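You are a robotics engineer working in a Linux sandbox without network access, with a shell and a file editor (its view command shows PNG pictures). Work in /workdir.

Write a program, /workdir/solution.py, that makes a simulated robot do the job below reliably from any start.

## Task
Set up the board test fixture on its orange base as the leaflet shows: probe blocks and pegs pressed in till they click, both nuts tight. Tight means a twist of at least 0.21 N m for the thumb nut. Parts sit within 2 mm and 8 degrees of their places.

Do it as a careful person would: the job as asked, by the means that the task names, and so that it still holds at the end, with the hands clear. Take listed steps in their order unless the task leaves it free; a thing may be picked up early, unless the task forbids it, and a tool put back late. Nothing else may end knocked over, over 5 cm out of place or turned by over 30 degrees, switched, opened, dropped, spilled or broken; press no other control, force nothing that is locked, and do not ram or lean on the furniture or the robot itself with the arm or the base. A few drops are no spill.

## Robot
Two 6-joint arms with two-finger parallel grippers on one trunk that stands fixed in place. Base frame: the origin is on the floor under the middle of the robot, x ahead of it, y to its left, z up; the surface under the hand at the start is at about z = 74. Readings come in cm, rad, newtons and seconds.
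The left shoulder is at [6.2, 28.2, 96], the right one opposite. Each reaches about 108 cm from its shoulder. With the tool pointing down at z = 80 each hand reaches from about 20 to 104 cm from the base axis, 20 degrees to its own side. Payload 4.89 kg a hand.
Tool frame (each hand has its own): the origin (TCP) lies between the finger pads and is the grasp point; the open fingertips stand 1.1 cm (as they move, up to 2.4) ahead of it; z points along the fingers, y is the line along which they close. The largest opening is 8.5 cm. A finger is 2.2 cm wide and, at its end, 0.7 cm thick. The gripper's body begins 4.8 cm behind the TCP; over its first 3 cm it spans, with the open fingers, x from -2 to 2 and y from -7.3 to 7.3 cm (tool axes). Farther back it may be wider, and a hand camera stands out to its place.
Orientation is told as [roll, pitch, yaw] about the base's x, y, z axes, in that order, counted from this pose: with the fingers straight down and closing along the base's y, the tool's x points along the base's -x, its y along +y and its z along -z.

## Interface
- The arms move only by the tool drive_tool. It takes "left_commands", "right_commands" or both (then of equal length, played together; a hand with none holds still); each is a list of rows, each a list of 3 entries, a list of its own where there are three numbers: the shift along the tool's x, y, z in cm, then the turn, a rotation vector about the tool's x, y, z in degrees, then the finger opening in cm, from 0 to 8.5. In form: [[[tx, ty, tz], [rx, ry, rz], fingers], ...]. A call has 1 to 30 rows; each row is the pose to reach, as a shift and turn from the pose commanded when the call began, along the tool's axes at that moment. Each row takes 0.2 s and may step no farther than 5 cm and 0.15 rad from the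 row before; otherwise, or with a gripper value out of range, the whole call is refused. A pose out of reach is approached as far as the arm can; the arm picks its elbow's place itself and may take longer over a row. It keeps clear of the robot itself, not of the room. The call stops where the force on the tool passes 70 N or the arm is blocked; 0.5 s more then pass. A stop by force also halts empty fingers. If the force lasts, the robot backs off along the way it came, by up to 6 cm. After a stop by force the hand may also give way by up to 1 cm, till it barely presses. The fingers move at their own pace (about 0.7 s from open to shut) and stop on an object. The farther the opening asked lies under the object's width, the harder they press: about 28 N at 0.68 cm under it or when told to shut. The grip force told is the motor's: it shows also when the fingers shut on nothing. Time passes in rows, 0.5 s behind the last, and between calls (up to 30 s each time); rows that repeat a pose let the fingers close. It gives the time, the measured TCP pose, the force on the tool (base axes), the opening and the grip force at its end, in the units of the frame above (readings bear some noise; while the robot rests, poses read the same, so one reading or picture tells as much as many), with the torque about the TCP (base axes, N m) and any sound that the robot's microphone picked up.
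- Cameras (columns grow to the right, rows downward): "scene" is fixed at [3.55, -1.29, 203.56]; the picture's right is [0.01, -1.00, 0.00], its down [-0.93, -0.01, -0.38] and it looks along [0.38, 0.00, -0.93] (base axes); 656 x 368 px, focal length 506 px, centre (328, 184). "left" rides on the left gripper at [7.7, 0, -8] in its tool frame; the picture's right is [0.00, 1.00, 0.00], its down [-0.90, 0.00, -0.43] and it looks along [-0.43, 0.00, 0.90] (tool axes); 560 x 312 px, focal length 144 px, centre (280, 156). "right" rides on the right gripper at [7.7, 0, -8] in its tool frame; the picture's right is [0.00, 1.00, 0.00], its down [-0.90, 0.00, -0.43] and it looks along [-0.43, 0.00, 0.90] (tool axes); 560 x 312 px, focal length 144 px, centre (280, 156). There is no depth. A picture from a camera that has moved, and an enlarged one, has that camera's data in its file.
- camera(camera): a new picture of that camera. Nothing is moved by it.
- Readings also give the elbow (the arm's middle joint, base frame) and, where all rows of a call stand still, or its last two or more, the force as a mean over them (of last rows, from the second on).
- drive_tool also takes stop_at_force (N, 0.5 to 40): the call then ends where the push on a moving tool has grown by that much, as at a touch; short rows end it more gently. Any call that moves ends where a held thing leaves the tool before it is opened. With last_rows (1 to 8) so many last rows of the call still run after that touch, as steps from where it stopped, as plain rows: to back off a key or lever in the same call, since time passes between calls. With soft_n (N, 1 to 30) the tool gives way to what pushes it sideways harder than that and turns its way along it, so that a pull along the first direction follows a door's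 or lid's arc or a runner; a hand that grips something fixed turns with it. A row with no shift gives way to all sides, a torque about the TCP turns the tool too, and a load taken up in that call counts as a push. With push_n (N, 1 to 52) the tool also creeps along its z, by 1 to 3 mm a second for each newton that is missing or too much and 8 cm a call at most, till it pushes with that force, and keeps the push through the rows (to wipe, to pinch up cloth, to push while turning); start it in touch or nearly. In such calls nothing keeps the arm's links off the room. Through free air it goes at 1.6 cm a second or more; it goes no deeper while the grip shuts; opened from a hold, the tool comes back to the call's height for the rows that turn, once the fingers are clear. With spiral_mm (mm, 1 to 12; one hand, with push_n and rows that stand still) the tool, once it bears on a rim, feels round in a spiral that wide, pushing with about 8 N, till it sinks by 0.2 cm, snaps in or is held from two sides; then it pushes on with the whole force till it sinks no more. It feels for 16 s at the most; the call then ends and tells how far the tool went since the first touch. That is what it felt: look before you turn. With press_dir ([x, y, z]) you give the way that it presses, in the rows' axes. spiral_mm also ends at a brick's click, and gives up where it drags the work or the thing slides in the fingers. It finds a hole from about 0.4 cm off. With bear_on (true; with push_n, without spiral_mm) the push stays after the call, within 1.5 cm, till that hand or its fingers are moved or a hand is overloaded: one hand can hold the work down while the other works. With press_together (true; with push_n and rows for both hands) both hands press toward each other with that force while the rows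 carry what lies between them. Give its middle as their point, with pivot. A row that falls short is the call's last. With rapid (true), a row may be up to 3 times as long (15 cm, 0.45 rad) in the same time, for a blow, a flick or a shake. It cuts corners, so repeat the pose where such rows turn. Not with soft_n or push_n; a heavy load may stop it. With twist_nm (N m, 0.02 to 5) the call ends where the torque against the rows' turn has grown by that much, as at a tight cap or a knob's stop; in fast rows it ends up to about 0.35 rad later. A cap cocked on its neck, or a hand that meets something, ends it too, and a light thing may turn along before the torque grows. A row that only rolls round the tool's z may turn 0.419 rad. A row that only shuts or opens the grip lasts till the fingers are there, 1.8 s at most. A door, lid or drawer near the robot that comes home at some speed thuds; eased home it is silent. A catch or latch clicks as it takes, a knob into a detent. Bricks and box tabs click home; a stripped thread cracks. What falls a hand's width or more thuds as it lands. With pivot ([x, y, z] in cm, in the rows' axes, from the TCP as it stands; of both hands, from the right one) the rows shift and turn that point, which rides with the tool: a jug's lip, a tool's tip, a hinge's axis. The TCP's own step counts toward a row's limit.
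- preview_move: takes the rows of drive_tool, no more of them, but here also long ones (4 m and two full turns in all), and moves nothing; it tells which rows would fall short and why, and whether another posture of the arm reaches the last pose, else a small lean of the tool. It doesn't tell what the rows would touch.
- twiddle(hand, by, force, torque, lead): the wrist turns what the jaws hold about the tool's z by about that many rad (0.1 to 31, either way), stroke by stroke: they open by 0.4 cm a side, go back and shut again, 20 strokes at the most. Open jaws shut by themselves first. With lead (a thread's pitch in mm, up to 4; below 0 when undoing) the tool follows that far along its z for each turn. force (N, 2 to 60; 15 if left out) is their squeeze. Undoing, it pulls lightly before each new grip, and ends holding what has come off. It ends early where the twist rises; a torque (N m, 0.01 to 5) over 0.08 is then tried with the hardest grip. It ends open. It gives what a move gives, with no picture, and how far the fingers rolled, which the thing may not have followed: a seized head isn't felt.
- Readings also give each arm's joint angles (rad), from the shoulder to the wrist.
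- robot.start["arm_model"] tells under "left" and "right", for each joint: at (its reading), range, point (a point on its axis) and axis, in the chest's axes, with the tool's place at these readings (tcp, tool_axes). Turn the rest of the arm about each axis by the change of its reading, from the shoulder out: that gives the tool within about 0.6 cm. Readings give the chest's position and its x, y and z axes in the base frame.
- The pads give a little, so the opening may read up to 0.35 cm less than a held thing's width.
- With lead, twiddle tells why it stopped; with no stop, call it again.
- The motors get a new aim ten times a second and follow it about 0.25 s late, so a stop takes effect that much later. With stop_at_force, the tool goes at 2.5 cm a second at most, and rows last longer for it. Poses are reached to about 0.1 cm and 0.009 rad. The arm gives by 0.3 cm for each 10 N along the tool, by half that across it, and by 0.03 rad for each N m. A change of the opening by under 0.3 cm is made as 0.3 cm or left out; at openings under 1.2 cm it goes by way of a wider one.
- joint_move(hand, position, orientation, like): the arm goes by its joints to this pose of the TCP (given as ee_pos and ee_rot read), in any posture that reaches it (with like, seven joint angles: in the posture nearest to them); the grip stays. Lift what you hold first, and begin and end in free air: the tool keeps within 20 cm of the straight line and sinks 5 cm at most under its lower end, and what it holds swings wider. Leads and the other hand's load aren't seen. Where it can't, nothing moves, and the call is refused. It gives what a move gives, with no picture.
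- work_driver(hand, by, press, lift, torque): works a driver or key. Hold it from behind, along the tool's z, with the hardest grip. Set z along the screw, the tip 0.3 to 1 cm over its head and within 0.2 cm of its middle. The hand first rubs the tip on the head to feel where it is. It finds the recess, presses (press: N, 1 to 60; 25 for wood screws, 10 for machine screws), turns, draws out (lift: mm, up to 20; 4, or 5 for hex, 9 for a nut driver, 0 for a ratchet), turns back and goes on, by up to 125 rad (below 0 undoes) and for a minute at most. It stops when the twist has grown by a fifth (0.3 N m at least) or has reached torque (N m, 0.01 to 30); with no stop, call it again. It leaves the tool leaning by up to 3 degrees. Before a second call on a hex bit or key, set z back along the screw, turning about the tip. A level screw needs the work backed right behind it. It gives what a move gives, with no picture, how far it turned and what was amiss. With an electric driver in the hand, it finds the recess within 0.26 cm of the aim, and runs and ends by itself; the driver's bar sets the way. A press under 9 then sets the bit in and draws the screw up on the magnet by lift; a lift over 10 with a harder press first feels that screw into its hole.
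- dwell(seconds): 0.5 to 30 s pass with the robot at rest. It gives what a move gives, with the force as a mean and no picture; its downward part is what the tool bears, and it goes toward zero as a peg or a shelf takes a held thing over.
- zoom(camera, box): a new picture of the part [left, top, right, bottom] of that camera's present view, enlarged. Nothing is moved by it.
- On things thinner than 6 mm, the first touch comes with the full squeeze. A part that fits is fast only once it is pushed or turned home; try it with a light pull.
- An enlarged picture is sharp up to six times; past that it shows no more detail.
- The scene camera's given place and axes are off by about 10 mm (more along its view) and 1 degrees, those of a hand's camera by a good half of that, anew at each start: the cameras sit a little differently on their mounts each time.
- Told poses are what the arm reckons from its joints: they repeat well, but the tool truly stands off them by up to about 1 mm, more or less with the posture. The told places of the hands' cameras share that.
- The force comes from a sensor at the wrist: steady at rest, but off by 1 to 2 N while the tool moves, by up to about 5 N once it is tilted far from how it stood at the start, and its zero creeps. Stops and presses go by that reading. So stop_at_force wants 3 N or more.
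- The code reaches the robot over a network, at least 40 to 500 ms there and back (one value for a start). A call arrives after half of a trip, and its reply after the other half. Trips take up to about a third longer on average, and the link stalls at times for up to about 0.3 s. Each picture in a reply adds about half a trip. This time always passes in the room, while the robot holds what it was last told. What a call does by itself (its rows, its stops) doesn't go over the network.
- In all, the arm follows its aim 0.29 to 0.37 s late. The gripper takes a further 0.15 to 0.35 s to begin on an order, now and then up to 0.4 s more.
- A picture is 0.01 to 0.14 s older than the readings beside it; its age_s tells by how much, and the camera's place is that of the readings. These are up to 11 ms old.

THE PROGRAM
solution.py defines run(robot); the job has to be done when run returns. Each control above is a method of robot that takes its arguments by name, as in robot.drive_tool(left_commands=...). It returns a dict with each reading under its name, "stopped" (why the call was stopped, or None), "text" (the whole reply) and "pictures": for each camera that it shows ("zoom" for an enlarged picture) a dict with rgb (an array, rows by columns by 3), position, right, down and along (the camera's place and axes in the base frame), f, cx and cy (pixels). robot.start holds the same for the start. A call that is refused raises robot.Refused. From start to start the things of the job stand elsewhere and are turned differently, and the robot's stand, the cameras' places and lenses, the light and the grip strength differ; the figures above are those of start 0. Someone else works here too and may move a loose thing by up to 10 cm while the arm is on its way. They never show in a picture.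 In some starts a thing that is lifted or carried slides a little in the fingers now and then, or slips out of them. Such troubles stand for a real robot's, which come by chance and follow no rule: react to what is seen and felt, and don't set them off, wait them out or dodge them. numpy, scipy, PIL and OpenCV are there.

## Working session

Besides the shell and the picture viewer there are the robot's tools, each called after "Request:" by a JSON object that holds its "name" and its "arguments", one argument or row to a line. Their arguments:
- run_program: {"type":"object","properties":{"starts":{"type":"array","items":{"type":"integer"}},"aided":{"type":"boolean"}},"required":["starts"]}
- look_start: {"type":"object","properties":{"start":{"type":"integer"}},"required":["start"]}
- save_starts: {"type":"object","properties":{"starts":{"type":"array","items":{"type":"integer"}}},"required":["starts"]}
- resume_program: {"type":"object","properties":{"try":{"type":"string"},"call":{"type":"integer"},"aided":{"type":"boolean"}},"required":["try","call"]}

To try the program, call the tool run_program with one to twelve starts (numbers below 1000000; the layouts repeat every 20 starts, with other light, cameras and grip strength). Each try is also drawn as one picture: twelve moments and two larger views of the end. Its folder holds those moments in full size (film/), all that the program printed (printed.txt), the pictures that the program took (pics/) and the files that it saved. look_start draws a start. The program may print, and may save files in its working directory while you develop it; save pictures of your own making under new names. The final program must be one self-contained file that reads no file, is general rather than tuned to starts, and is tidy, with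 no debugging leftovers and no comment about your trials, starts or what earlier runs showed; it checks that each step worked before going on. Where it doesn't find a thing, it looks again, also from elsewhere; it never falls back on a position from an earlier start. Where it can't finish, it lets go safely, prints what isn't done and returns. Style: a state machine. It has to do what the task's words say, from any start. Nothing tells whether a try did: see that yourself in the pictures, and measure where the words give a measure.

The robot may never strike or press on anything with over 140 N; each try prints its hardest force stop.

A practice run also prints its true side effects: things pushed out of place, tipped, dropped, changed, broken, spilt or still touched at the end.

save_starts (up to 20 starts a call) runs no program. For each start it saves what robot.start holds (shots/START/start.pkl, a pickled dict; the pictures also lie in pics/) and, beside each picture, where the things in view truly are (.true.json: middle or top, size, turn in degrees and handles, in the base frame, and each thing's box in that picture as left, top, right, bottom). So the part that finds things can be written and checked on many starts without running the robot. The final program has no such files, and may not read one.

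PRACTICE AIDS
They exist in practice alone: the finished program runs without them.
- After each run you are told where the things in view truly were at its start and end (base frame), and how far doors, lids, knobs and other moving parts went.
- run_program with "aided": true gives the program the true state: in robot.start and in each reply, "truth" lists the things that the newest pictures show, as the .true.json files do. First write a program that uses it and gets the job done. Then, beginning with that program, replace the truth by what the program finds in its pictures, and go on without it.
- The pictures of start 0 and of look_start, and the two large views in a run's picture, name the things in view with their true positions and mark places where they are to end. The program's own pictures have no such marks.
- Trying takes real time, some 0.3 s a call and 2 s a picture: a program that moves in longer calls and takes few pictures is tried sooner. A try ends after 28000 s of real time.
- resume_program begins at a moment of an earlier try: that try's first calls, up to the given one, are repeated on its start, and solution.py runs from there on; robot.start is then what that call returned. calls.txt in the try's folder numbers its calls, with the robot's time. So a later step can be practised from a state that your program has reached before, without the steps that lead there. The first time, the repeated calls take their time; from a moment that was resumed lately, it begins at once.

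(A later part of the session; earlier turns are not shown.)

```bash
cd /workdir && cat src/00_head.py src/10_parts.py
```

```text
"""Sets up the board test fixture in the order of its leaflet.

Lengths are in cm, angles in rad, and poses are 4 x 4 matrices in the robot's base frame.
A part's own z points up when the part stands as it does in the finished fixture.
"""
import collections
import copy
import enum
import functools
import itertools
import math

import cv2
import numpy as np
from scipy import fft
from scipy.optimize import least_squares
from scipy.spatial.transform import Rotation

# ---------------------------------------------------------------- geometry

UP = np.array([0.0, 0.0, 1.0])
FINGERS_DOWN = np.diag([-1.0, 1.0, -1.0])
PI = math.pi
rad = math.radians
norm = np.linalg.norm


def unit(v):
    v = np.asarray(v, float)
    return v / np.maximum(norm(v, axis=-1, keepdims=True), 1e-12)


def wrap(angle):
    return (angle + PI) % (2 * PI) - PI


def turn(vector):
    return cv2.Rodrigues(np.asarray(vector, float))[0]


def turn_vector(R):
    return Rotation.from_matrix(R).as_rotvec()


def turn_z(angle):
    c, s = math.cos(angle), math.sin(angle)
    return np.array([[c, -s, 0.0], [s, c, 0.0], [0.0, 0.0, 1.0]])


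def turn_onto(a, b):
    """The shortest turn that takes direction a to direction b."""
    a, b = unit(a), unit(b)
    axis = np.cross(a, b)
    return turn(unit(axis) * math.atan2(norm(axis), a @ b))


def angle_between(a, b):
    return math.acos(float(np.clip(unit(a) @ unit(b), -1, 1)))


def pose(p=(0, 0, 0), R=None):
    T = np.eye(4)
    T[:3, 3] = p
    if R is not None:
        T[:3, :3] = R
    return T


def flat(x, y, z, yaw=0.0):
    return pose((x, y, z), turn_z(yaw))


def inverse(T):
    R = T[:3, :3].T
    return pose(-R @ T[:3, 3], R)


def carry(T, points):
    return np.asarray(points, float) @ T[:3, :3].T + T[:3, 3]


def shifted(T, shift):
    return pose(T[:3, 3] + shift, T[:3, :3])


def yaw_of(T):
    return math.atan2(T[1, 0], T[0, 0])


def tilt_of(T):
    return angle_between(T[:3, 2], UP)


def heading(angle):
    return np.array([math.cos(angle), math.sin(angle), 0.0])


def gap(A, B):
    return float(norm(A[:3, 3] - B[:3, 3]))


def turn_between(A, B):
    return float(norm(turn_vector(A[:3, :3].T @ B[:3, :3])))


def hand_turn(yaw, lean=(0.0, 0.0)):
    """Tool axes for fingers down, turned by yaw and then leant about a level rotation vector."""
    return turn((lean[0], lean[1], 0.0)) @ turn_z(yaw) @ FINGERS_DOWN


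def yaw_and_lean(R):
    lean = turn_onto(-UP, R[:, 2])
    return yaw_of(lean.T @ R @ FINGERS_DOWN), turn_vector(lean)[:2]


def hand_yaw(T):
    return yaw_and_lean(T[:3, :3])[0]


class Solid:
    """A box, or a cylinder along its z, given by its middle and half sizes."""

    def __init__(self, T, half, is_round=False):
        self.T, self.half, self.is_round = T, np.array(half, float), is_round
        self.reach = float(norm(self.half))

    def moved(self, T):
        return Solid(T @ self.T, self.half, self.is_round)

    def corners(self):
        return carry(self.T, np.array(list(itertools.product((-1, 1), repeat=3))) * self.half)

    def distance(self, points):
        q = (points - self.T[:3, 3]) @ self.T[:3, :3]
        if self.is_round:
            d = np.stack([np.hypot(q[..., 0], q[..., 1]) - self.half[0], np.abs(q[..., 2]) - self.half[2]], -1)
        else:
            d = np.abs(q) - self.half
        return norm(np.maximum(d, 0), axis=-1) + np.minimum(d.max(-1), 0)

    def hides(self, points, eye, shrink=0.03):
        """Which points lie behind this solid as seen from the eye."""
        R, half = self.T[:3, :3], self.half - shrink
        o = (eye - self.T[:3, 3]) @ R
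        d = (points - eye) @ R
        d = np.where(np.abs(d) < 1e-9, 1e-9, d)
        a, b = (-half - o) / d, (half - o) / d
        enter, leave = np.minimum(a, b).max(1), np.maximum(a, b).min(1)
        if self.is_round:
            aa, bb = (d[:, :2] ** 2).sum(1), d[:, :2] @ o[:2]
            root = bb ** 2 - aa * (o[:2] @ o[:2] - half[0] ** 2)
            span = np.sqrt(np.maximum(root, 0))
            enter, leave = np.maximum(enter, (-bb - span) / aa), np.minimum(leave, (-bb + span) / aa)
        return (enter < leave) & (enter < 1) & (leave > 0)


def box(x, y, half_x, half_y, z0, z1):
    return Solid(pose((x, y, (z0 + z1) / 2)), (half_x, half_y, (z1 - z0) / 2))


def rod(x, y, radius, z0, z1):
    return Solid(pose((x, y, (z0 + z1) / 2)), (radius, radius, (z1 - z0) / 2), True)


def moved(solids, T):
    return [s.moved(T) for s in solids]


def clearance(balls, solids, limit=5.0):
    """The least distance from balls (rows of x, y, z, radius) to solids, at most the limit."""
    centres, radii = balls[:, :3], balls[:, 3]
    low, high = (centres - radii[:, None]).min(0), (centres + radii[:, None]).max(0)
    least = limit
    for solid in solids:
        middle = solid.T[:3, 3]
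        if norm(middle - np.clip(middle, low, high)) - solid.reach < least:
            least = min(least, float((solid.distance(centres) - radii).min()))
    return least


def carry_balls(T, balls):
    return np.c_[carry(T, balls[:, :3]), balls[:, 3]]


def lowest(T, balls):
    return float((carry(T, balls[:, :3])[:, 2] - balls[:, 3]).min())


# ---------------------------------------------------------------- the parts' shapes

def ring(x, y, radius, z, count=20):
    a = np.arange(count) * 2 * PI / count
    return np.c_[x + radius * np.cos(a), y + radius * np.sin(a), 0 * a + z, -np.sin(a), np.cos(a), 0 * a]


def line(a, b, step=0.3):
    a, b = np.array(a, float), np.array(b, float)
    count = max(3, round(norm(b - a) / step))
    s = (np.arange(count)[:, None] + 1) / (count + 1)
    return np.c_[a + s * (b - a), np.tile(unit(b - a), (count, 1))]


def frame(x, y, half_x, half_y, z, step=0.3):
    ends = [(x + i * half_x, y + j * half_y, z) for i, j in ((1, 1), (-1, 1), (-1, -1), (1, -1))]
    return np.vstack([line(ends[k - 1], ends[k], step) for k in range(4)])


class Shape:
    """Solids for clearance and hiding; edges (point and tangent) and round flanks for fitting."""

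    def __init__(self, solids, edges, flanks=()):
        self.solids, self.edges, self.flanks = solids, np.vstack(edges), flanks
        self.corners = np.vstack([solid.corners() for solid in solids])
        self.middle = (self.corners.min(0) + self.corners.max(0)) / 2

    def outline(self, eye):
        """The edges that show to an eye given in the shape's own frame."""
        edges = [self.edges]
        away, bearing = math.hypot(eye[0], eye[1]), math.atan2(eye[1], eye[0])
        for radius, z0, z1 in self.flanks:
            if away > 2 * radius:
                for side in (-1, 1):
                    x, y, _ = radius * heading(bearing + side * math.acos(radius / away))
                    edges.append(line((x, y, z0), (x, y, z1), 0.2) * [1, 1, 1, side, side, side])
        edges = np.vstack(edges)
        for solid in self.solids:
            edges = edges[~solid.hides(edges[:, :3], eye)]
        return edges


def corners(x, y):
    return [(i * x, j * y) for i in (-1, 1) for j in (-1, 1)]


TABLE_Z = 74.0
BASE_HEIGHT, TRAY_HEIGHT, PLATE_HEIGHT, BRIDGE_REST = 3.2, 3.9, 0.8, 2.8
SLOTS = {"red": (-3.3, 0.8), "yellow": (-1.1, -0.8), "blue": (1.1, 0.8), "green": (3.3, -0.8)}
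POST_HOLES = corners(6.0, 2.1)
STUDS = [(-9.2, 0.0), (9.2, 0.0)]
PEG_HOLES = corners(4.0, 1.6)
PADS = [((i - 3.5) * 1.36, j * 1.68) for i in range(8) for j in (-1, 0, 1) if j or abs(i - 3.5) > 1]
TRAY_ROWS = [(i - 1.5) * 4.6 for i in range(4)]
TRAY_PITCH = 4.5
STUD_TOP, POST_HEIGHT, SLEEVE_LENGTH, BRIDGE_THICK, BOARD_THICK, NUT_THICK = 8.0, 2.4, 5.2, 1.0, 0.2, 1.4

# Origins: the middle of the top face for the base, tray, plate, board, bridge, sleeve, nut and peg;
# the middle of the shoulder that they stand on for the block and post.
BASE = Shape([box(0, 0, 11, 6, -BASE_HEIGHT, 0), box(-8.6, -4.8, 1.5, 0.9, 0, 1.8)]
             + [rod(x, y, 0.4, 0, STUD_TOP) for x, y in STUDS],
             [frame(0, 0, 11, 6, 0, 0.8)] + [frame(x, y, 0.9, 1.5, 0, 0.45) for x, y in SLOTS.values()]
             + [ring(x, y, 0.39, 0, 10) for x, y in POST_HOLES])
TRAY = Shape([box(0, 0, 9.25, 6.75, -TRAY_HEIGHT, 0)],
             [frame(0, 0, 9.25, 6.75, 0, 0.6)] + [ring(x, TRAY_PITCH, 0.36, 0, 10) for x in TRAY_ROWS])
PLATE = Shape([box(0, 0, 5.5, 6, -PLATE_HEIGHT, 0)] + [rod(2.6, y, 0.3, 0, 1.8) for y in (-3, 3)],
              [frame(0, 0, 5.5, 6, 0, 0.6)])
BLOCK = Shape([box(0, 0, 0.65, 1.2, 0.15, 1.8), box(0, 0, 0.26, 0.68, -0.85, 0.15), box(0, 0, 0.1, 0.9, 1.8, 2.4)],
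              [frame(0, 0, 0.64, 1.19, 1.8, 0.15), frame(0, 0, 0.64, 1.19, 0.15, 0.3),
               frame(0, 0, 0.25, 0.67, -0.85, 0.2)]
              + [line((x, y, 0.15), (x, y, 1.8), 0.25) for x, y in corners(0.64, 1.19)]
              + [line((x, y, -0.85), (x, y, 0.15), 0.2) for x, y in corners(0.25, 0.67)])
POST = Shape([rod(0, 0, 0.65, 0, POST_HEIGHT), rod(0, 0, 0.3, -1.1, 0), rod(0, 0, 0.2, POST_HEIGHT, 3.3)],
             [ring(0, 0, 0.63, POST_HEIGHT, 32), ring(0, 0, 0.64, 0, 16)],
             [(0.65, 0, POST_HEIGHT), (0.3, -0.9, 0), (0.2, POST_HEIGHT, 2.9)])
BOARD = Shape([box(0, 0, 6.8, 2.8, -BOARD_THICK, 0), box(0, 0, 1.3, 0.9, 0, 1.3), box(5.9, 0, 0.6, 0.9, 0, 0.7)],
              [frame(0, 0, 6.8, 2.8, 0, 0.6)] + [ring(x, y, 0.28, 0, 8) for x, y in PADS]
              + [ring(x, y, 0.26, 0, 8) for x, y in POST_HOLES])
SLEEVE = Shape([rod(0, 0, 0.9, -SLEEVE_LENGTH, 0)],
               [ring(0, 0, 0.9, z, 28) for z in (0, -SLEEVE_LENGTH)]
               + [ring(0, 0, 0.44, z, 16) for z in (0, -SLEEVE_LENGTH)], [(0.9, -SLEEVE_LENGTH, 0)])
BRIDGE = Shape([box(0, 0, 10.6, 2.6, -BRIDGE_THICK, 0)],
               [frame(0, 0, 10.6, 2.58, 0, 0.6)] + [ring(x, y, 0.47, 0, 16) for x, y in STUDS]
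               + [ring(x, y, 0.34, 0, 12) for x, y in PEG_HOLES])
NUT = Shape([rod(0, 0, 1.4, -1.0, 0), rod(0, 0, 0.9, -NUT_THICK, -1.0)],
            [ring(0, 0, 1.39, z, 40) for z in (0, -1.0)] + [ring(0, 0, 0.45, z, 20) for z in (0, -NUT_THICK)]
            + [ring(0, 0, 0.89, -NUT_THICK, 32)], [(1.39, -1.0, 0)])
PEG = Shape([rod(0, 0, 0.7, -1.4, 0), rod(0, 0, 0.28, -5.0, -1.4)],
            [ring(0, 0, 0.68, 0, 20), ring(0, 0, 0.68, -1.4, 20), ring(0, 0, 0.26, -5.0, 12),
             ring(0, 0, 0.27, -4.65, 12)], [(0.7, -1.4, 0), (0.28, -4.6, -1.4)])
PEG_HEAD = Shape(PEG.solids[:1], [ring(0, 0, 0.68, -0.05, 28), ring(0, 0, 0.69, -1.25, 28)], PEG.flanks[:1])


def lying(height, tilt=90):
    return pose((0, 0, height), turn((0, -rad(tilt), 0)))


def raised(height):
    return pose((0, 0, height))


def angles(span, step):
    return np.radians(np.arange(0, span, step))


class Kind:
    """A sort of thing: its shape, the ways it rests, its colours, and where the fingers take it.

    rests: a pose over the ground with the yaws worth trying, the usual one first.
    marks: a colour with points inside the thing that show it.
    holds: turns about its z, each with the width between the fingers and the half depth across them.
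    grip_z: the TCP's height for a grip from above; waist: the height gripped when it lies.
    twins: poses in which it looks and works the same; flips: poses in which it only looks much the same.
    perches: further rests, too shaky to lay it in, that it may land in.
    pinches: further grips for tight places when it lies: height, turn from across it, width, depth past its axis.
    """

    def __init__(self, name, shape, rests, marks, holds=(), grip_z=0.0, waist=None, twins=(), flips=(),
                 pinches=(), perches=()):
        self.name, self.shape, self.holds, self.pinches = name, shape, holds, pinches
        self.rests, self.stances = rests, [*rests, *perches]
        self.marks = [(colour, np.array(points, float)) for colour, points in marks]
        self.grip_z, self.waist, self.twins, self.flips = grip_z, waist, [np.eye(4), *twins], flips
        self.is_round, self.is_small = shape.solids[0].is_round, shape.solids[0].reach < 4

    def rests_as(self, T):
        """Whether a thing at this pose stands upright or lies as it does on a level top."""
        return any(abs(tilt_of(T) - tilt) < 0.003 for tilt in [0.0] + [tilt_of(rest) for rest, _ in self.rests])


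def all_round(width):
    return [(yaw, width, width / 2) for yaw in angles(360, 15)]


def end_for_end(length):
    return pose((0, 0, -length), turn((PI, 0, 0)))


HALF_TURN = pose(R=turn_z(PI))
BASE_KIND = Kind("base", BASE, [(raised(BASE_HEIGHT), angles(360, 3))],
                 [("orange", [(x, y, 0) for x in (-4, 0, 4, 8.6) for y in (-4.8, 4.8)]),
                  ("dark", [(-9.6, -4.8, 1), (-7.6, -4.8, 1)])])
TRAY_KIND = Kind("tray", TRAY, [(raised(TRAY_HEIGHT), angles(360, 3))],
                 [("cream", [(x, y, 0) for x in (-4.6, 0, 4.6) for y in (2.3, 5.8)])])
PLATE_KIND = Kind("plate", PLATE, [(raised(PLATE_HEIGHT), angles(360, 3))],
                  [("slate", [(x, y, 0) for x, y in corners(4, 4.5)]), ("dark", [(2.6, -3, 0.8), (2.6, 3, 0.8)])])
BLOCK_KINDS = {colour: Kind(colour + " block", BLOCK,
                            [(raised(0.85), angles(180, 10)), (lying(0.65), angles(360, 10)),
                             (lying(1.2) @ pose(R=turn_z(PI / 2)), angles(360, 10))],
                            [(colour, [(0, y, z) for y in (-0.6, 0.6) for z in (0.5, 1.3)] + [(0, 0, -0.5)])],
                            holds=[(k * PI / 2, *((1.3, 1.2) if k % 2 else (2.4, 0.65))) for k in range(4)],
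                            grip_z=2.75, waist=1.25, twins=[HALF_TURN], flips=[end_for_end(-1.95)],
                            pinches=[(0.78, PI / 2, 3.3, 0.5)])
               for colour in SLOTS}
POST_KIND = Kind("post", POST, [(lying(0.65), angles(360, 7.5))],
                 [("metal", [(x, y, 2.15) for x, y in corners(0.25, 0.25)])],
                 holds=all_round(1.3), grip_z=3.2, waist=1.7, flips=[end_for_end(-POST_HEIGHT)],
                 pinches=[(1.1, PI / 2, 4.4, 0.5)], perches=[(raised(1.15), [0])])
BOARD_KIND = Kind("board", BOARD, [(raised(BOARD_THICK), angles(180, 3)), (raised(2.0), angles(180, 3))],
                  [("green", [(-5.9, 0, 0), (-3.4, 0.8, 0), (2.7, -0.8, 0)]), ("white", [(5.9, 0, 0.6)])],
                  holds=[(0, 1.8, 0), (PI, 1.8, 0)], grip_z=2.75)
SLEEVE_KIND = Kind("sleeve", SLEEVE, [(raised(SLEEVE_LENGTH), [0]), (lying(0.9), angles(180, 7.5))],
                   [("ivory", [(x, y, z) for x, y in corners(0.35, 0.35) for z in (-2, -3.5)])],
                   holds=all_round(1.8), grip_z=-0.3, waist=-1.1, twins=[end_for_end(SLEEVE_LENGTH)],
                   pinches=[(-2.6, PI / 2, 5.2, 0.75), (-2.6, 0, 1.8, 0.75)])
BRIDGE_KIND = Kind("bridge", BRIDGE, [(raised(BRIDGE_REST), angles(180, 2)), (raised(BRIDGE_THICK), angles(180, 2))],
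                   [("white", [(x, 0, 0) for x in (-6.5, -2, 2, 6.5)])],
                   holds=[(0, 5.2, 0), (PI, 5.2, 0)], grip_z=1.15, twins=[HALF_TURN])
NUT_KIND = Kind("nut", NUT, [(raised(NUT_THICK), [0]), (lying(1.4), angles(360, 10)), (end_for_end(0), [0])],
                [("yellow", [(x, y, -0.5) for x, y in corners(0.65, 0.65)])],
                holds=[(yaw, 2.8, 0.8) for yaw in angles(360, 15)], grip_z=1.2, waist=-0.2,
                flips=[end_for_end(NUT_THICK)])
PEG_KIND = Kind("peg", PEG, [(lying(0.866, 83), angles(360, 7.5))],
                [("dark", [(0, 0, -0.4), (0, 0, -1.0)]), ("dark", [(0, 0, -2.2), (0, 0, -3.4)]),
                 ("reddish", [(0, 0, -4.8)])],
                holds=all_round(1.4), grip_z=1.25, waist=-0.7,
                pinches=[(-2.5, PI / 2 + skew, 5.05, 0.42) for skew in (0, -0.25, 0.25)] + [(-3.1, 0, 0.56, 0.35)],
                perches=[(raised(5.0), [0])])
SEATED_PEG_KIND = Kind("peg", PEG_HEAD, [], [("dark", [(x, y, -0.6) for x, y in corners(0.33, 0.33)])])


def fingertip(width):
    """How far the fingertips stand ahead of the TCP at this opening."""
    return math.sqrt(32.66 - (width / 2 - 0.55) ** 2) - 3.29


def hand_solids(width):
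    """The fingers and palm in the tool frame, for telling what they hide."""
    tip, y = fingertip(width), width / 2
    solids = [box(0, 0, 2.2, 7.4, -12, -4.7)]
    for side in (-1, 1):
        solids += [box(0, side * (y + 0.35), 1.2, 0.42, tip - 3.8, tip + 0.08),
                   box(0, side * (y + 1.0), 1.2, 0.45, tip - 3.8, tip - 0.55),
                   box(0, side * (y + 2.0), 2.0, 2.1, -5.0, tip - 3.5)]
    return solids


@functools.lru_cache(None)
def hand_balls(width):
    """The whole hand with its camera as balls in the tool frame, for clearance."""
    tip, y = fingertip(width), width / 2
    half = [(x, y + dy, tip, 0.0) for x in (-1.1, -0.55, 0, 0.55, 1.1) for dy in (0, 0.65)]
    half += [(x, y + 0.33, tip - dz, 0.35) for x in (-0.8, 0, 0.8) for dz in (0.35, 0.9, 1.5, 2.1, 2.8, 3.5)]
    half += [(x, y + 0.95, tip - dz, 0.42) for x in (-0.7, 0, 0.7) for dz in (1.1, 1.7, 2.3, 2.9, 3.5)]
    for s in np.linspace(0, 1, 5):
        half += [(x, (y + 2.1) * (1 - s) + 5.9 * s, (tip - 5.0) * (1 - s) + (tip - 9.6) * s, 1.05)
                 for x in (-0.6, 0.6)]
        half += [(x, (y + 0.75) * (1 - s) + 1.4 * s, (tip - 4.5) * (1 - s) - 7.5 * s, 0.85) for x in (-1.2, 0, 1.2)]
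    half += [(0, 1.2, -6.9, 2.2), (0, 3.0, -9.0, 2.0), (-4.0, 0.7, -9.2, 1.8), (-4.0, 0.7, -11.0, 1.8)]
    half += [(x, 0.7, z, 1.15) for x, z in ((8.3, -9.1), (7.4, -9.7), (8.9, -10.5), (7.9, -11.0))]
    half = np.array(half)
    body = [(0, 0, z, 4.0) for z in (-11.5, -14.5, -17.5, -21.0)] + [(5.5, 0, -11.0, 1.2)]
    return np.vstack([half, half * [1, -1, 1, 1], body])
```

```bash
cd /workdir && cat src/35_bench.py src/40_arm.py
```

```text
# ---------------------------------------------------------------- what lies on the bench

TABLE = Solid(pose((60, 0, TABLE_Z - 5)), (200, 200, 5))
SUPERSTRUCTURE = box(0, 0, 10.6, 2.6, 0, 7.7)  # the room that the finished fixture takes over its base
LEAFLET_LEAN = rad(28)
TALL_CLUTTER, LOW_CLUTTER = 24.0, 2.1
GONE, LIKELY, THERE, PRESENT, SURE = 0.2, 0.28, 0.36, 0.4, 0.52
OVERLAP = 0.45  # how far a fitted pose may reach into its neighbour
TILT_DOUBT = 0.87  # what a score is worth at a tilt that no level support explains
TILTS = [turn_z(yaw) @ turn((0, tilt, 0)) @ turn_z(spin) for tilt in angles(181, 30)
         for yaw in np.linspace(0, 2 * PI, round(11 * math.sin(tilt)) + 1, endpoint=False) for spin in angles(180, 45)]
# How a large part sits when one end or side of it is held up.
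COCKED = {BRIDGE_KIND: [pose((0, 0, 1.4), turn((0, tilt, 0))) for tilt in (0.15, -0.15)],
          BOARD_KIND: [pose((0, 0, 0.45), turn(tilt))
                       for tilt in ((0, 0.07, 0), (0, -0.07, 0), (0.2, 0, 0), (-0.2, 0, 0))]}


class Thing:
    """One thing of a kind at a pose."""

    def __init__(self, kind, T, score=1.0):
        self.kind, self.T, self.score = kind, T, score

    @property
    def solids(self):
        return moved(self.kind.shape.solids, self.T)

    @property
    def middle(self):
        return carry(self.T, self.kind.shape.middle)

    @property
    def bottom(self):
        return lowest(np.eye(4), self.balls())

    def span(self, margin):
        """Points that a picture of the thing has to hold."""
        points = carry(self.T, self.kind.shape.corners)
        return np.vstack([points + margin * step for step in np.vstack([np.eye(3), -np.eye(3)])[[0, 1, 3, 4]]])

    def top(self, margin):
        """The corners of the top of its first solid, with a margin."""
        solid = self.solids[0]
        return carry(solid.T, [(x, y, solid.half[2]) for x, y in corners(*(solid.half[:2] + margin))])

    def balls(self, count=None):
        """The thing's first so many solids as balls that fill them."""
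        balls = []
        for solid in self.solids[:count]:
            radius = max(solid.half.min(), 0.2)
            spans = [np.linspace(-room, room, 1 + math.ceil(room / max(radius, 0.8)))
                     for room in np.maximum(solid.half - radius, 0)]
            balls += [np.r_[carry(solid.T, point), radius] for point in itertools.product(*spans)]
        return np.array(balls)


def best_of(things):
    return max(things, key=lambda thing: thing.score)


def best_first(things):
    return sorted(things, key=lambda thing: -thing.score)


def count_sure(things):
    """At how many places these things are sure."""
    middles = [thing.middle for thing in things if thing.score > SURE]
    return sum(all(norm(middle - other) > 1.3 for other in middles[:k]) for k, middle in enumerate(middles))


def slab(points, height):
    """The upright box over some places on the bench."""
    (x, y), size, angle = cv2.minAreaRect(points.astype(np.float32))
    if np.prod(np.ptp(points, axis=0)) < 1.2 * np.prod(size):
        (x, y), size, angle = (points.min(0) + points.max(0)) / 2, np.ptp(points, axis=0), 0
    return Solid(flat(x, y, TABLE_Z + height / 2, rad(angle)), (size[0] / 2, size[1] / 2, height / 2))


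def leaning_sheet(points):
    """The leaflet, from the places that it covers: it leans away from the straight near edge of them."""
    near = np.array([(points[points[:, 1] == y, 0].min(), y) for y in np.unique(points[:, 1])[::3]])
    lines = [(a, unit(b - a)) for a, b in zip(near, near[len(near) // 4:])]
    offs = [np.abs((near - a) @ (-d[1], d[0])) for a, d in lines]
    foot = near[max(offs, key=lambda off: (off < 0.5).sum()) < 0.5]
    along = unit(np.r_[np.polyfit(foot[:, 1], foot[:, 0], 1)[0], 1, 0])
    up = np.cross(along, UP) * math.sin(LEAFLET_LEAN) + UP * math.cos(LEAFLET_LEAN)
    T = pose((*(foot[0] + foot[-1]) / 2, TABLE_Z), np.c_[np.cross(along, up), along, up])
    return box(2, 0, 2.3, max(22.0, norm(foot[-1] - foot[0]) / 2 + 1), 0, 32).moved(T)


class Bench:
    """The fixture with what is fitted to it, the loose things, and all else that is in the way."""

    def __init__(self, base):
        self.base, self.fitted, self.loose = base, [], []
        self.tall, self.low, self.rests, self.free_spots, self.refuted = [], [], [], [], []
        self.chart = Chart(base[:3, 3] - (36, 48, 0), base[:3, 3] + (32, 58, 0))

    def fixture(self):
        """The base with the fitted parts as one shape."""
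        edges = [np.c_[carry(part.T, part.kind.shape.edges[:, :3]), part.kind.shape.edges[:, 3:] @ part.T[:3, :3].T]
                 for part in self.fitted if part.kind in (BOARD_KIND, BRIDGE_KIND)]
        return Shape(BASE.solids + [solid for part in self.fitted for solid in part.solids], [BASE.edges] + edges[-1:])

    def solids(self, but=None):
        return moved(self.fixture().solids, self.base) + [solid for thing in self.loose if thing is not but
                                                          for solid in thing.solids]

    def obstacles(self, but=None, bold=False):
        """All that is in the way of taking a thing; low clutter can't be as high as marked where that thing lies."""
        low = [solid for solid in self.low + self.rests
               if not (bold or but and clearance(but.balls(1), [solid]) < -0.1)]
        return self.solids(but) + self.tall + low

    def all_of(self, kind):
        return [thing for thing in self.loose if thing.kind is kind]

    def sockets(self, kind):
        """The tray's places in which parts of a kind stand."""
        rows = [(0, 0.12)] if kind is POST_KIND else [(-TRAY_PITCH, 0.03)] if kind.shape is BLOCK else []
        return [tray.T @ flat(x, y, z, PI / 2) for tray in self.all_of(TRAY_KIND) for x in TRAY_ROWS for y, z in rows]

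    def supports(self):
        """The things with level tops on which a part can lie."""
        return ([TABLE, BASE.solids[0].moved(self.base)]
                + [part.solids[0].moved(self.base) for part in self.fitted if part.kind in (BOARD_KIND, BRIDGE_KIND)]
                + [thing.solids[0] for thing in self.loose if thing.kind in (TRAY_KIND, PLATE_KIND, BRIDGE_KIND)])

    def rate(self, views, kind, T, freedom, solids, shape=None):
        """A thing near this pose, fitted to the pictures and scored by its edges and colours."""
        shape = shape or kind.shape
        middle = carry(T, shape.middle)
        views = best_views(views, middle, 4)
        solids = [solid for solid in solids if norm(solid.T[:3, 3] - middle) < solid.reach + shape.solids[0].reach + 9]
        T, share = fit(views, shape, T, freedom, solids, reaches=(0.3, 0.2, 0.1))
        ways = [T, T @ HALF_TURN] if kind in (BASE_KIND, BOARD_KIND, PLATE_KIND) else [T]
        colours = [colour_match(views, kind, way, solids) for way in ways]
        score = math.sqrt(share * edge_match(views, shape, T, solids)) * max(colours)
        if kind is POST_KIND and tilt_of(T) > rad(35):
            score *= np.interp(contrast(views, kind, T), (0.1, 0.45), (0.6, 1.2))
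        return Thing(kind, ways[int(np.argmax(colours))], float(score))

    def tumbled(self, views, kind, middle, solids):
        """A thing with about this middle, at the tilt that suits the pictures best."""
        found = [self.rate(views, kind, pose(middle - R @ kind.shape.middle, R), ANY_WAY, solids)
                 for R in TILTS[::4 if kind.is_round else 1]]
        found = [self.rate(views, kind, one.T, ANY_WAY, solids) for one in best_first(found)[:8]]
        for thing in found:
            thing.score *= TILT_DOUBT if clearance(thing.balls(), solids + [TABLE]) > -0.3 else 0.0
        return best_of(found)

    def strays(self, views, kind, known):
        """Small parts, at rest or at any tilt, at the odd spots where none is sure yet."""
        solids, found = self.solids(), []
        for support in self.supports():
            top = support.corners()[:, 2].max()
            spots = self.chart.part(support.corners(), 2).spots(views, top + 0.9, solids, kind.marks[0][0])
            spots = [spot for spot in spots if support.distance(spot) < 1.5
                     and all(solid.distance(spot) > 0 for solid in solids) and not self.under_clutter(spot)
                     and not any(thing.score > SURE and norm((thing.middle - spot)[:2]) < 1.5 for thing in known)]
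            for spot in spots[:8]:
                places = [flat(*spot[:2], top, yaw) @ centred(kind, rest)
                          for rest, yaws in kind.rests for yaw in yaws[::2]]
                found.append((best_of(self.rate(views, kind, T, ON_LEVEL, solids) for T in places), spot))
        found.sort(key=lambda one: -one[0].score)
        return [thing for thing, _ in found] + [self.tumbled(views, kind, spot, solids) for _, spot in found[:3]]

    def candidates(self, views, kind, count):
        """Things of a kind in the tray's sockets and, while too few are sure, on the supports and at odd spots."""
        solids, supports = self.solids(), self.supports() if kind.is_small else [TABLE]
        found = self.weighed(self.rate(views, kind, T, (0.1, 0.1, 0, 0, 0, 0.02), solids) for T in self.sockets(kind))
        if count_sure(found) < count:
            found += self.weighed(self.rate(views, kind, T, ON_LEVEL, solids)
                                  for (rest, yaws), support in itertools.product(kind.stances, supports)
                                  for T in sweep(self.chart, views, kind, rest, yaws, support, solids,
                                                 count + 5 + 8 * (support is TABLE)))
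        if kind.is_small and count_sure(found) < count:
            found += self.weighed(self.strays(views, kind, found))
        if kind is BOARD_KIND:
            found += self.weighed(self.rate(views, kind, T, ANY_WAY, solids) for T in board_guesses(views))
        return found

    def weighed(self, things):
        """The things that have room where they seem to be, with less of a score where they have been refuted."""
        solids, kept = self.solids(), []
        for thing in things:
            middle = thing.middle
            thing.score *= 0.7 ** sum(thing.kind is kind and norm(place - middle) < 1.0 for kind, place in self.refuted)
            covered = self.under_clutter(middle) and (thing.kind.is_small or thing.score < SURE)
            doubtful = self.low + self.rests if thing.score < THERE else []
            if thing.score > LIKELY and not covered and clearance(thing.balls(1), solids + doubtful) > -OVERLAP:
                kept.append(thing)
        return kept

    def under_clutter(self, point):
        return any(solid.hides(point[None], point + 50 * UP)[0] for solid in self.tall)

    def accept(self, candidates, counts):
        """Takes the best candidates that don't overlap each other."""
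        for thing in best_first(candidates):
            wanted = len(self.all_of(thing.kind)) < counts[thing.kind]
            if wanted and clearance(thing.balls(1), self.solids()) > -OVERLAP:
                self.loose.append(thing)

    def follow_base(self, views, radius=0.0):
        """Fits the base anew near its known pose, in the end by its own edges alone; tells whether it was there."""
        shape, solids = self.fixture(), [solid for thing in self.loose for solid in thing.solids]
        T = snap(views[0], shape, self.base, radius, solids) if radius else self.base
        T, share = fit(views, shape, T, ON_LEVEL, solids, reaches=(0.4, 0.25, 0.12, 0.06))
        if share > 0.5:
            self.base = fit(views, Shape(shape.solids, [BASE.edges]), T, SLID, solids, reaches=(0.2, 0.12, 0.06))[0]
        return share > 0.5

    def follow_fixture(self, views, radius):
        """As follow_base, and fits the bridge as well, since it has some play on its studs."""
        if not self.follow_base(views, radius):
            return False
        for part in self.fitted:
            if part.kind is BRIDGE_KIND:
                above = [solid for other in self.fitted if other.T[2, 3] > part.T[2, 3] for solid in other.solids]
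                T, share = fit(views, BRIDGE, self.base @ part.T, (0.3, 0.3, 0, 0, 0, 0.02),
                               moved(above + BASE.solids, self.base))
                part.T = inverse(self.base) @ T if share > 0.5 else part.T
        return True

    def refit(self, thing, views):
        """Fits a loose thing anew from close by; tells whether it is still there."""
        kind, solids = thing.kind, self.solids(thing)
        starts = [thing.T] + [thing.T @ flip for flip in kind.flips]
        starts += [snap(views[-1], kind.shape, T, 0.8, solids) for T in starts]
        at_rest = kind is not BOARD_KIND and kind.rests_as(thing.T)
        found = [(self.rate(views, kind, T, SLID, solids), SLID) for T in starts]
        if len(views) > 1 or kind is BOARD_KIND:
            found += [(self.rate(views, kind, T, ANY_WAY, solids), ANY_WAY) for T in starts]
        if len(views) > 1 and kind.is_small and all(one.score < SURE for one, _ in found):
            found.append((self.tumbled(views, kind, thing.middle, solids), ANY_WAY))
        best, freedom = max(found, key=lambda one: one[0].score * (one[0].bottom > TABLE_Z - 0.3)
                            * (1.2 if one[1] is SLID and at_rest else 1.0))
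        in_sight = views[-1].shows(best.middle, solids)[0]
        gone = in_sight and self.rate(views[-1:], kind, best.T, SLID, solids).score < GONE
        if gone or best.score < THERE or norm(best.middle - thing.middle) > 1.5:
            return False
        T = fit(views, kind.shape, best.T, freedom, solids, reaches=(0.08, 0.05))[0]
        if kind.is_round and T[:3, 2] @ thing.T[:3, 2] > 0:
            T[:3, :3] = turn_onto(thing.T[:3, 2], T[:3, 2]) @ thing.T[:3, :3]
        thing.T, thing.score = T, best.score
        return True

    def misfit(self, thing, views):
        """Fits a part that should be in its place, and gives how far off it is; None if it isn't there."""
        place, solids = thing.T, self.solids()
        kind, heights = (SEATED_PEG_KIND, 6) if thing.kind is PEG_KIND else (thing.kind, 3)
        found = [self.rate(views, kind, shifted(place, 0.45 * k * UP), (0.1, 0.1, 0.5, 0, 0, 0.05), solids)
                 for k in range(heights)]
        for cocked in COCKED.get(kind, ()):
            one = self.rate(views, kind, place @ cocked, ANY_WAY, solids)
            found.append(Thing(kind, one.T, one.score * TILT_DOUBT * (tilt_of(one.T) > rad(2))))
        best = best_of(found)
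        thing.score = best.score
        if best.score < PRESENT or (kind is BOARD_KIND and best.T[:3, 0] @ place[:3, 0] < 0):
            return None
        thing.T = best.T
        return gap(best.T, place)

    def lift(self, thing):
        """Notes that a thing has been taken up; the rest that a large one lay on stays behind."""
        self.loose.remove(thing)
        if thing.kind in (BOARD_KIND, BRIDGE_KIND) and thing.T[2, 3] > TABLE_Z + 1.5 and gap(thing.T, self.base) > 9:
            under = flat(*thing.T[:2, 3], TABLE_Z, yaw_of(thing.T))
            self.rests.append(box(0, 0, 7.4, 2.7, 0, LOW_CLUTTER).moved(under))

    def take_stock(self, views, counts):
        """Finds the fixture and the loose things anew; counts tells how many of each kind are still loose."""
        self.loose = []
        if not self.follow_base(best_views(views, self.base[:3, 3], 4)):
            found = [self.rate(views, BASE_KIND, T, ON_LEVEL, [], self.fixture())
                     for T in sweep(self.chart, views, BASE_KIND, *BASE_KIND.rests[0], TABLE, [], 5)]
            self.base = best_of(found).T if found else self.base
        large = [TRAY_KIND, BRIDGE_KIND, PLATE_KIND, BOARD_KIND]
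        counts = {TRAY_KIND: 1, PLATE_KIND: 1, **counts}
        for kind in large:
            if counts.get(kind):
                self.accept(self.candidates(views, kind, 1), counts)
        self.map_clutter(views)
        self.accept([thing for kind, count in counts.items() if count and kind not in large
                     for thing in self.candidates(views, kind, count)], counts)
        self.map_clutter(views)

    def map_clutter(self, views):
        """Marks large things that aren't parts as obstacles, and notes where the bench is bare."""
        chart, solids = self.chart, self.solids()
        colours, seen = chart.mosaic(views, TABLE_Z, solids)
        known = np.any([chart.covers(solid.corners()) for solid in solids], 0)
        other = seen & (cv2.dilate(known.astype(np.uint8), np.ones((5, 5))) == 0)
        value, whole = colours.max(2), np.ones((9, 9))
        white = other & ((value > 1.6) | ((value > 1.15) & (colours[..., 0] > colours[..., 2])))
        white = cv2.morphologyEx(cv2.medianBlur(white.astype(np.uint8), 3), cv2.MORPH_CLOSE, whole)
        self.tall = [leaning_sheet(points) if np.ptp(points[:, 1]) > 30 else slab(points, TALL_CLUTTER)
                     for points in chart.patches(white, 30) if points[:, 0].mean() > self.base[0, 3]]
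        nearby = cv2.medianBlur(np.clip(np.where(other, value, 1.0) * 100, 0, 255).astype(np.uint8), 151) / 100
        tint = colours / np.maximum(colours.mean(2, keepdims=True), 0.01)
        dark = other & (value < 0.75 * nearby) & (np.ptp(tint, axis=2) < 0.12)
        self.low = [slab(points, LOW_CLUTTER)
                    for points in chart.patches(cv2.morphologyEx(dark.astype(np.uint8), cv2.MORPH_OPEN, whole), 8)
                    if np.ptp(points, axis=0).max() < 20 and min(cv2.minAreaRect(points.astype(np.float32))[1]) > 1.9]
        bare = other & (np.abs(value / np.maximum(nearby, 0.1) - 1) < 0.2) & (norm(tint - BENCH_TINT, axis=2) < 0.06)
        room = cv2.distanceTransform(np.pad(cv2.medianBlur(bare.astype(np.uint8), 3), 1), cv2.DIST_L2, 3)[1:-1, 1:-1]
        self.free_spots = chart.xy[::14, ::14][room[::14, ::14] * chart.pitch > 4.0]

# ---------------------------------------------------------------- the arms

TRUNK = box(-9.5, 0, 20, 60, 0, 106)


class Trouble(Exception):
    """A step did not go as meant."""


def read_pose(reply, side):
    return pose(reply[side + "_ee_pos"], Rotation.from_euler("xyz", reply[side + "_ee_rot"]).as_matrix() @ FINGERS_DOWN)


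class Arm:
    """One arm with its hand and camera."""

    def __init__(self, robot, side):
        start = robot.start
        self.robot, self.side, self.lens = robot, side, Lens()
        self.load = None  # the held part, at its pose in the tool frame
        self.clicks = 0
        self.inward = 1 if side == "right" else -1
        self.parking = pose((38, -50 * self.inward, 104), hand_turn(0))
        self.keep_out = [TRUNK, box(13, 51 * self.inward, 33, 30, 84, 160)]  # the second holds the other arm, parked
        model = start["arm_model"][side]
        points = np.array(model["point"], float)
        self.root = points[0] + start["chest position"]
        self.ranges = np.array(model["range"], float)[[0, 1, 3, 4, 5, 6]]
        axis, tool_z = np.array(model["axis"][1]), np.array(model["tool_axes"][2])
        in_plane = points - np.outer(points @ axis, axis)
        self.upper, self.fore = norm(in_plane[3] - in_plane[1]), norm(in_plane[4] - in_plane[3])
        self.aside = abs((points[5] - points[0]) @ axis)
        self.ahead = abs((points[6] - points[5]) @ model["axis"][5])
        self.length = (np.array(model["tcp"]) - points[5]) @ tool_z
        self.note(start)
        self.aim, self.opening = self.T, min(self.width, 8.5)
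        first = View(start["pictures"][side], self.lens)
        self.mount, self.wide = inverse(self.T) @ first.told, first

    def note(self, reply):
        side = self.side
        self.reply, self.T = reply, read_pose(reply, side)
        self.width = reply[side + "_width"]
        self.force = np.array(reply.get(side + "_mean force", reply[side + "_wrist_force"]), float)
        self.clicks += "snap" in reply.get("text", "")

    # kinematics

    def posture(self, T):
        """The pan angle, the least room to a joint limit, the forearm as balls, and the roll; None out of reach."""
        z, s = T[:3, 2], self.inward
        wrist = T[:3, 3] - self.length * z
        d = wrist - self.root
        away = math.hypot(d[0], d[1])
        if away < self.aside + 8:
            return None
        pan = math.atan2(d[1], d[0]) - s * math.asin(self.aside / away)
        e, n = heading(pan), heading(pan + PI / 2)
        ze, zn = z @ e, z @ n
        if abs(zn) > 0.93:
            return None
        link = unit(-z[2] * e + ze * UP)
        knee = wrist - self.ahead * link
        a, h = (knee - self.root) @ e, knee[2] - self.root[2]
        cosine = (a * a + h * h - self.upper ** 2 - self.fore ** 2) / (2 * self.upper * self.fore)
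        if abs(cosine) > 0.97:
            return None
        elbow = math.acos(cosine)
        lift = math.atan2(a, h) - math.atan2(self.fore * math.sin(elbow), self.upper + self.fore * cosine)
        bend = lift + elbow + math.atan2(link[2], link @ e)
        roll = math.atan2(link @ T[:3, 1], -link @ T[:3, 0])
        joints = np.array([pan, lift, elbow, bend, math.acos(zn), roll])
        room = min((joints - self.ranges[:, 0]).min(), (self.ranges[:, 1] - joints).min())
        outer = knee - s * self.aside * n
        joint = self.root + self.upper * (math.sin(lift) * e + math.cos(lift) * UP)
        balls = [np.r_[c, 5.2] for c in (wrist, wrist - 2 * z, (wrist + knee) / 2, knee, knee - 2 * link)]
        balls += [np.r_[c, 7.0] for c in ((knee + outer) / 2, outer, outer - 2 * s * n)]
        balls += [np.r_[outer + k * (joint - outer), 6.0] for k in (0.2, 0.4, 0.6)]
        return pan, room, np.array(balls), roll

    def within_reach(self, T):
        """The pose, drawn back toward the shoulder as far as needed."""
        back = unit((self.root - T[:3, 3]) * (1, 1, 0))
        poses = (shifted(T, k * back) for k in range(25))
        return next((one for one in poses if self.posture(one) is not None), T)

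    def unwound(self, T):
        """The pose's yaw, counted on as the last joint counts it, and its lean."""
        yaw, lean = yaw_and_lean(T[:3, :3])
        posture = self.posture(T)
        near = 0.0 if posture is None else posture[0] - posture[3]
        return near + wrap(yaw - near), lean

    def between(self, A, B, speed=1.0):
        """Poses from A to B, one for each row, that never wind the last joint past its end."""
        (yaw0, lean0), (yaw1, lean1) = self.unwound(A), self.unwound(B)
        leaning = norm(lean1 - lean0)
        roll_only = gap(A, B) < 0.01 and leaning < 0.002
        count = max(1, math.ceil(max(gap(A, B) / 4.6, (abs(yaw1 - yaw0) + leaning) / (0.4 if roll_only else 0.14))
                                 / speed))
        return [pose(A[:3, 3] + s * (B[:3, 3] - A[:3, 3]),
                     hand_turn(yaw0 + s * (yaw1 - yaw0), lean0 + s * (lean1 - lean0)))
                for s in np.arange(1, count + 1) / count]

    def path(self, goals, speed=1.0):
        """The rows' poses through the goals, with a pause at each corner."""
        poses = [self.aim]
        for goal in goals:
            poses += self.between(poses[-1], goal, speed) + [goal]
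        return poses[1:-1]

    # motion

    def rows(self, poses, opening):
        steps = [inverse(self.aim) @ T for T in poses]
        return [[step[:3, 3].tolist(), np.degrees(turn_vector(step[:3, :3])).tolist(), float(np.clip(opening, 0, 8.5))]
                for step in steps]

    def drive(self, poses, opening=None, **options):
        """Runs through the poses; gives why the arm was stopped, or None."""
        opening = self.opening if opening is None else opening
        while poses:
            some = list(itertools.takewhile(lambda T: turn_between(self.aim, T) < 2.7, poses[:30]))
            poses = poses[len(some):]
            reply = self.robot.drive_tool(**{self.side + "_commands": self.rows(some, opening)}, **options)
            self.note(reply)
            self.opening, self.aim = opening, some[-1]
            if reply["stopped"] or options.keys() & {"push_n", "soft_n"}:
                self.aim = self.T
            if reply["stopped"]:
                return reply["stopped"]
        return None

    def go(self, *goals, opening=None, speed=1.0):
        """Moves through free air."""
        stopped = self.drive(self.path(goals, speed), opening)
        if stopped:
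            raise Trouble(f"the {self.side} arm was stopped: {stopped}")
        self.reckon()
        if gap(self.T, goals[-1]) > 1.5:
            raise Trouble(f"the {self.side} arm fell short of its aim")

    def reckon(self):
        """Draws the reckoned command toward the measured pose, which only scatters about the true command."""
        off = inverse(self.aim) @ self.T
        shift, spin = off[:3, 3], turn_vector(off[:3, :3])
        self.aim = self.aim @ pose(shift * (1 if norm(shift) > 0.15 else 0.35),
                                   turn(spin * (1 if norm(spin) > 0.01 else 0.35)))

    def settle(self, T, speed=1.0):
        """Moves to a pose and takes out what it missed it by."""
        for _ in range(3):
            self.go(T, speed=speed)
            if norm((self.T - T)[:2, 3]) < 0.06 and gap(self.T, T) < 0.1:
                break

    def grip(self, opening):
        return self.drive([self.aim], opening)

    def lower(self, z, levels, force):
        """Goes straight down to z or till the force is met, slowly near these levels."""
        heights = [self.aim[2, 3]]
        while heights[-1] > z:
            near = min(abs(heights[-1] - 0.2 - level) for level in levels) < 0.9
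            heights.append(max(z, heights[-1] - (0.13 if near else 0.45)))
        return self.drive([shifted(self.aim, (h - heights[0]) * UP) for h in heights[1:]], stop_at_force=force)

    def feel_round(self, push):
        """Presses down and feels round in a spiral for a hole."""
        self.drive([self.aim] * 2, push_n=push, spiral_mm=4, press_dir=(self.aim[:3, :3].T @ -UP).tolist())

    def twiddle(self, **options):
        self.note(self.robot.twiddle(hand=self.side, **options))
        self.aim, self.opening = self.T, min(self.width, 8.5)

    # seeing

    def camera_at(self, T):
        return T @ self.mount @ self.lens.offset

    def viewpoint(self, point, R, distance, above=0.2):
        """The tool pose with these axes from which the camera sees the point just above its middle."""
        C = R @ self.mount[:3, :3]
        return pose(point - distance * (C @ unit((0, -above, 1))) - R @ self.mount[:3, 3], R)

    def look(self, points=None):
        """A picture, enlarged as far as these points allow."""
        size = self.wide.size
        zoom = 1.0
        if points is not None:
            uv = self.wide.project(np.atleast_2d(points), self.camera_at(self.T))
            low, high = np.clip(uv.min(0), 0, size), np.clip(uv.max(0), 0, size)
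            zoom = min(6.0, (size / np.maximum(high - low, 1)).min())
        if zoom < 1.1:
            picture = self.robot.camera(camera=self.side)["pictures"][self.side]
        else:
            span = np.ceil(size / zoom)
            corner = np.clip(np.round((low + high - span) / 2), 0, size - span)
            window = [int(v) for v in np.r_[corner, corner + span]]
            picture = self.robot.zoom(camera=self.side, box=window)["pictures"]["zoom"]
        view = View(picture, self.lens)
        view.tool = view.told @ inverse(self.mount)
        view.screens = moved(hand_solids(self.width) + (self.load.solids if self.load else []), view.tool)
        return view


def around(point, radius):
    """Six points that span a ball."""
    return np.asarray(point, float) + radius * np.vstack([np.eye(3), -np.eye(3)])


def go_together(goals):
    """Moves both arms through free air at once; goals maps each arm to its pose."""
    robot = next(iter(goals)).robot
    for _ in range(4):
        paths = {arm: arm.path([goal]) for arm, goal in goals.items()}
        count = max(len(path) for path in paths.values())
        some = {arm: (path + [path[-1]] * count)[:min(count, 20)] for arm, path in paths.items()}
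        reply = robot.drive_tool(**{arm.side + "_commands": arm.rows(poses, arm.opening)
                                    for arm, poses in some.items()})
        for arm, poses in some.items():
            arm.note(reply)
            arm.aim = arm.T if reply["stopped"] else poses[-1]
            arm.reckon()
        if reply["stopped"]:
            raise Trouble(f"the arms were stopped: {reply['stopped']}")
        if count <= 20:
            break
```

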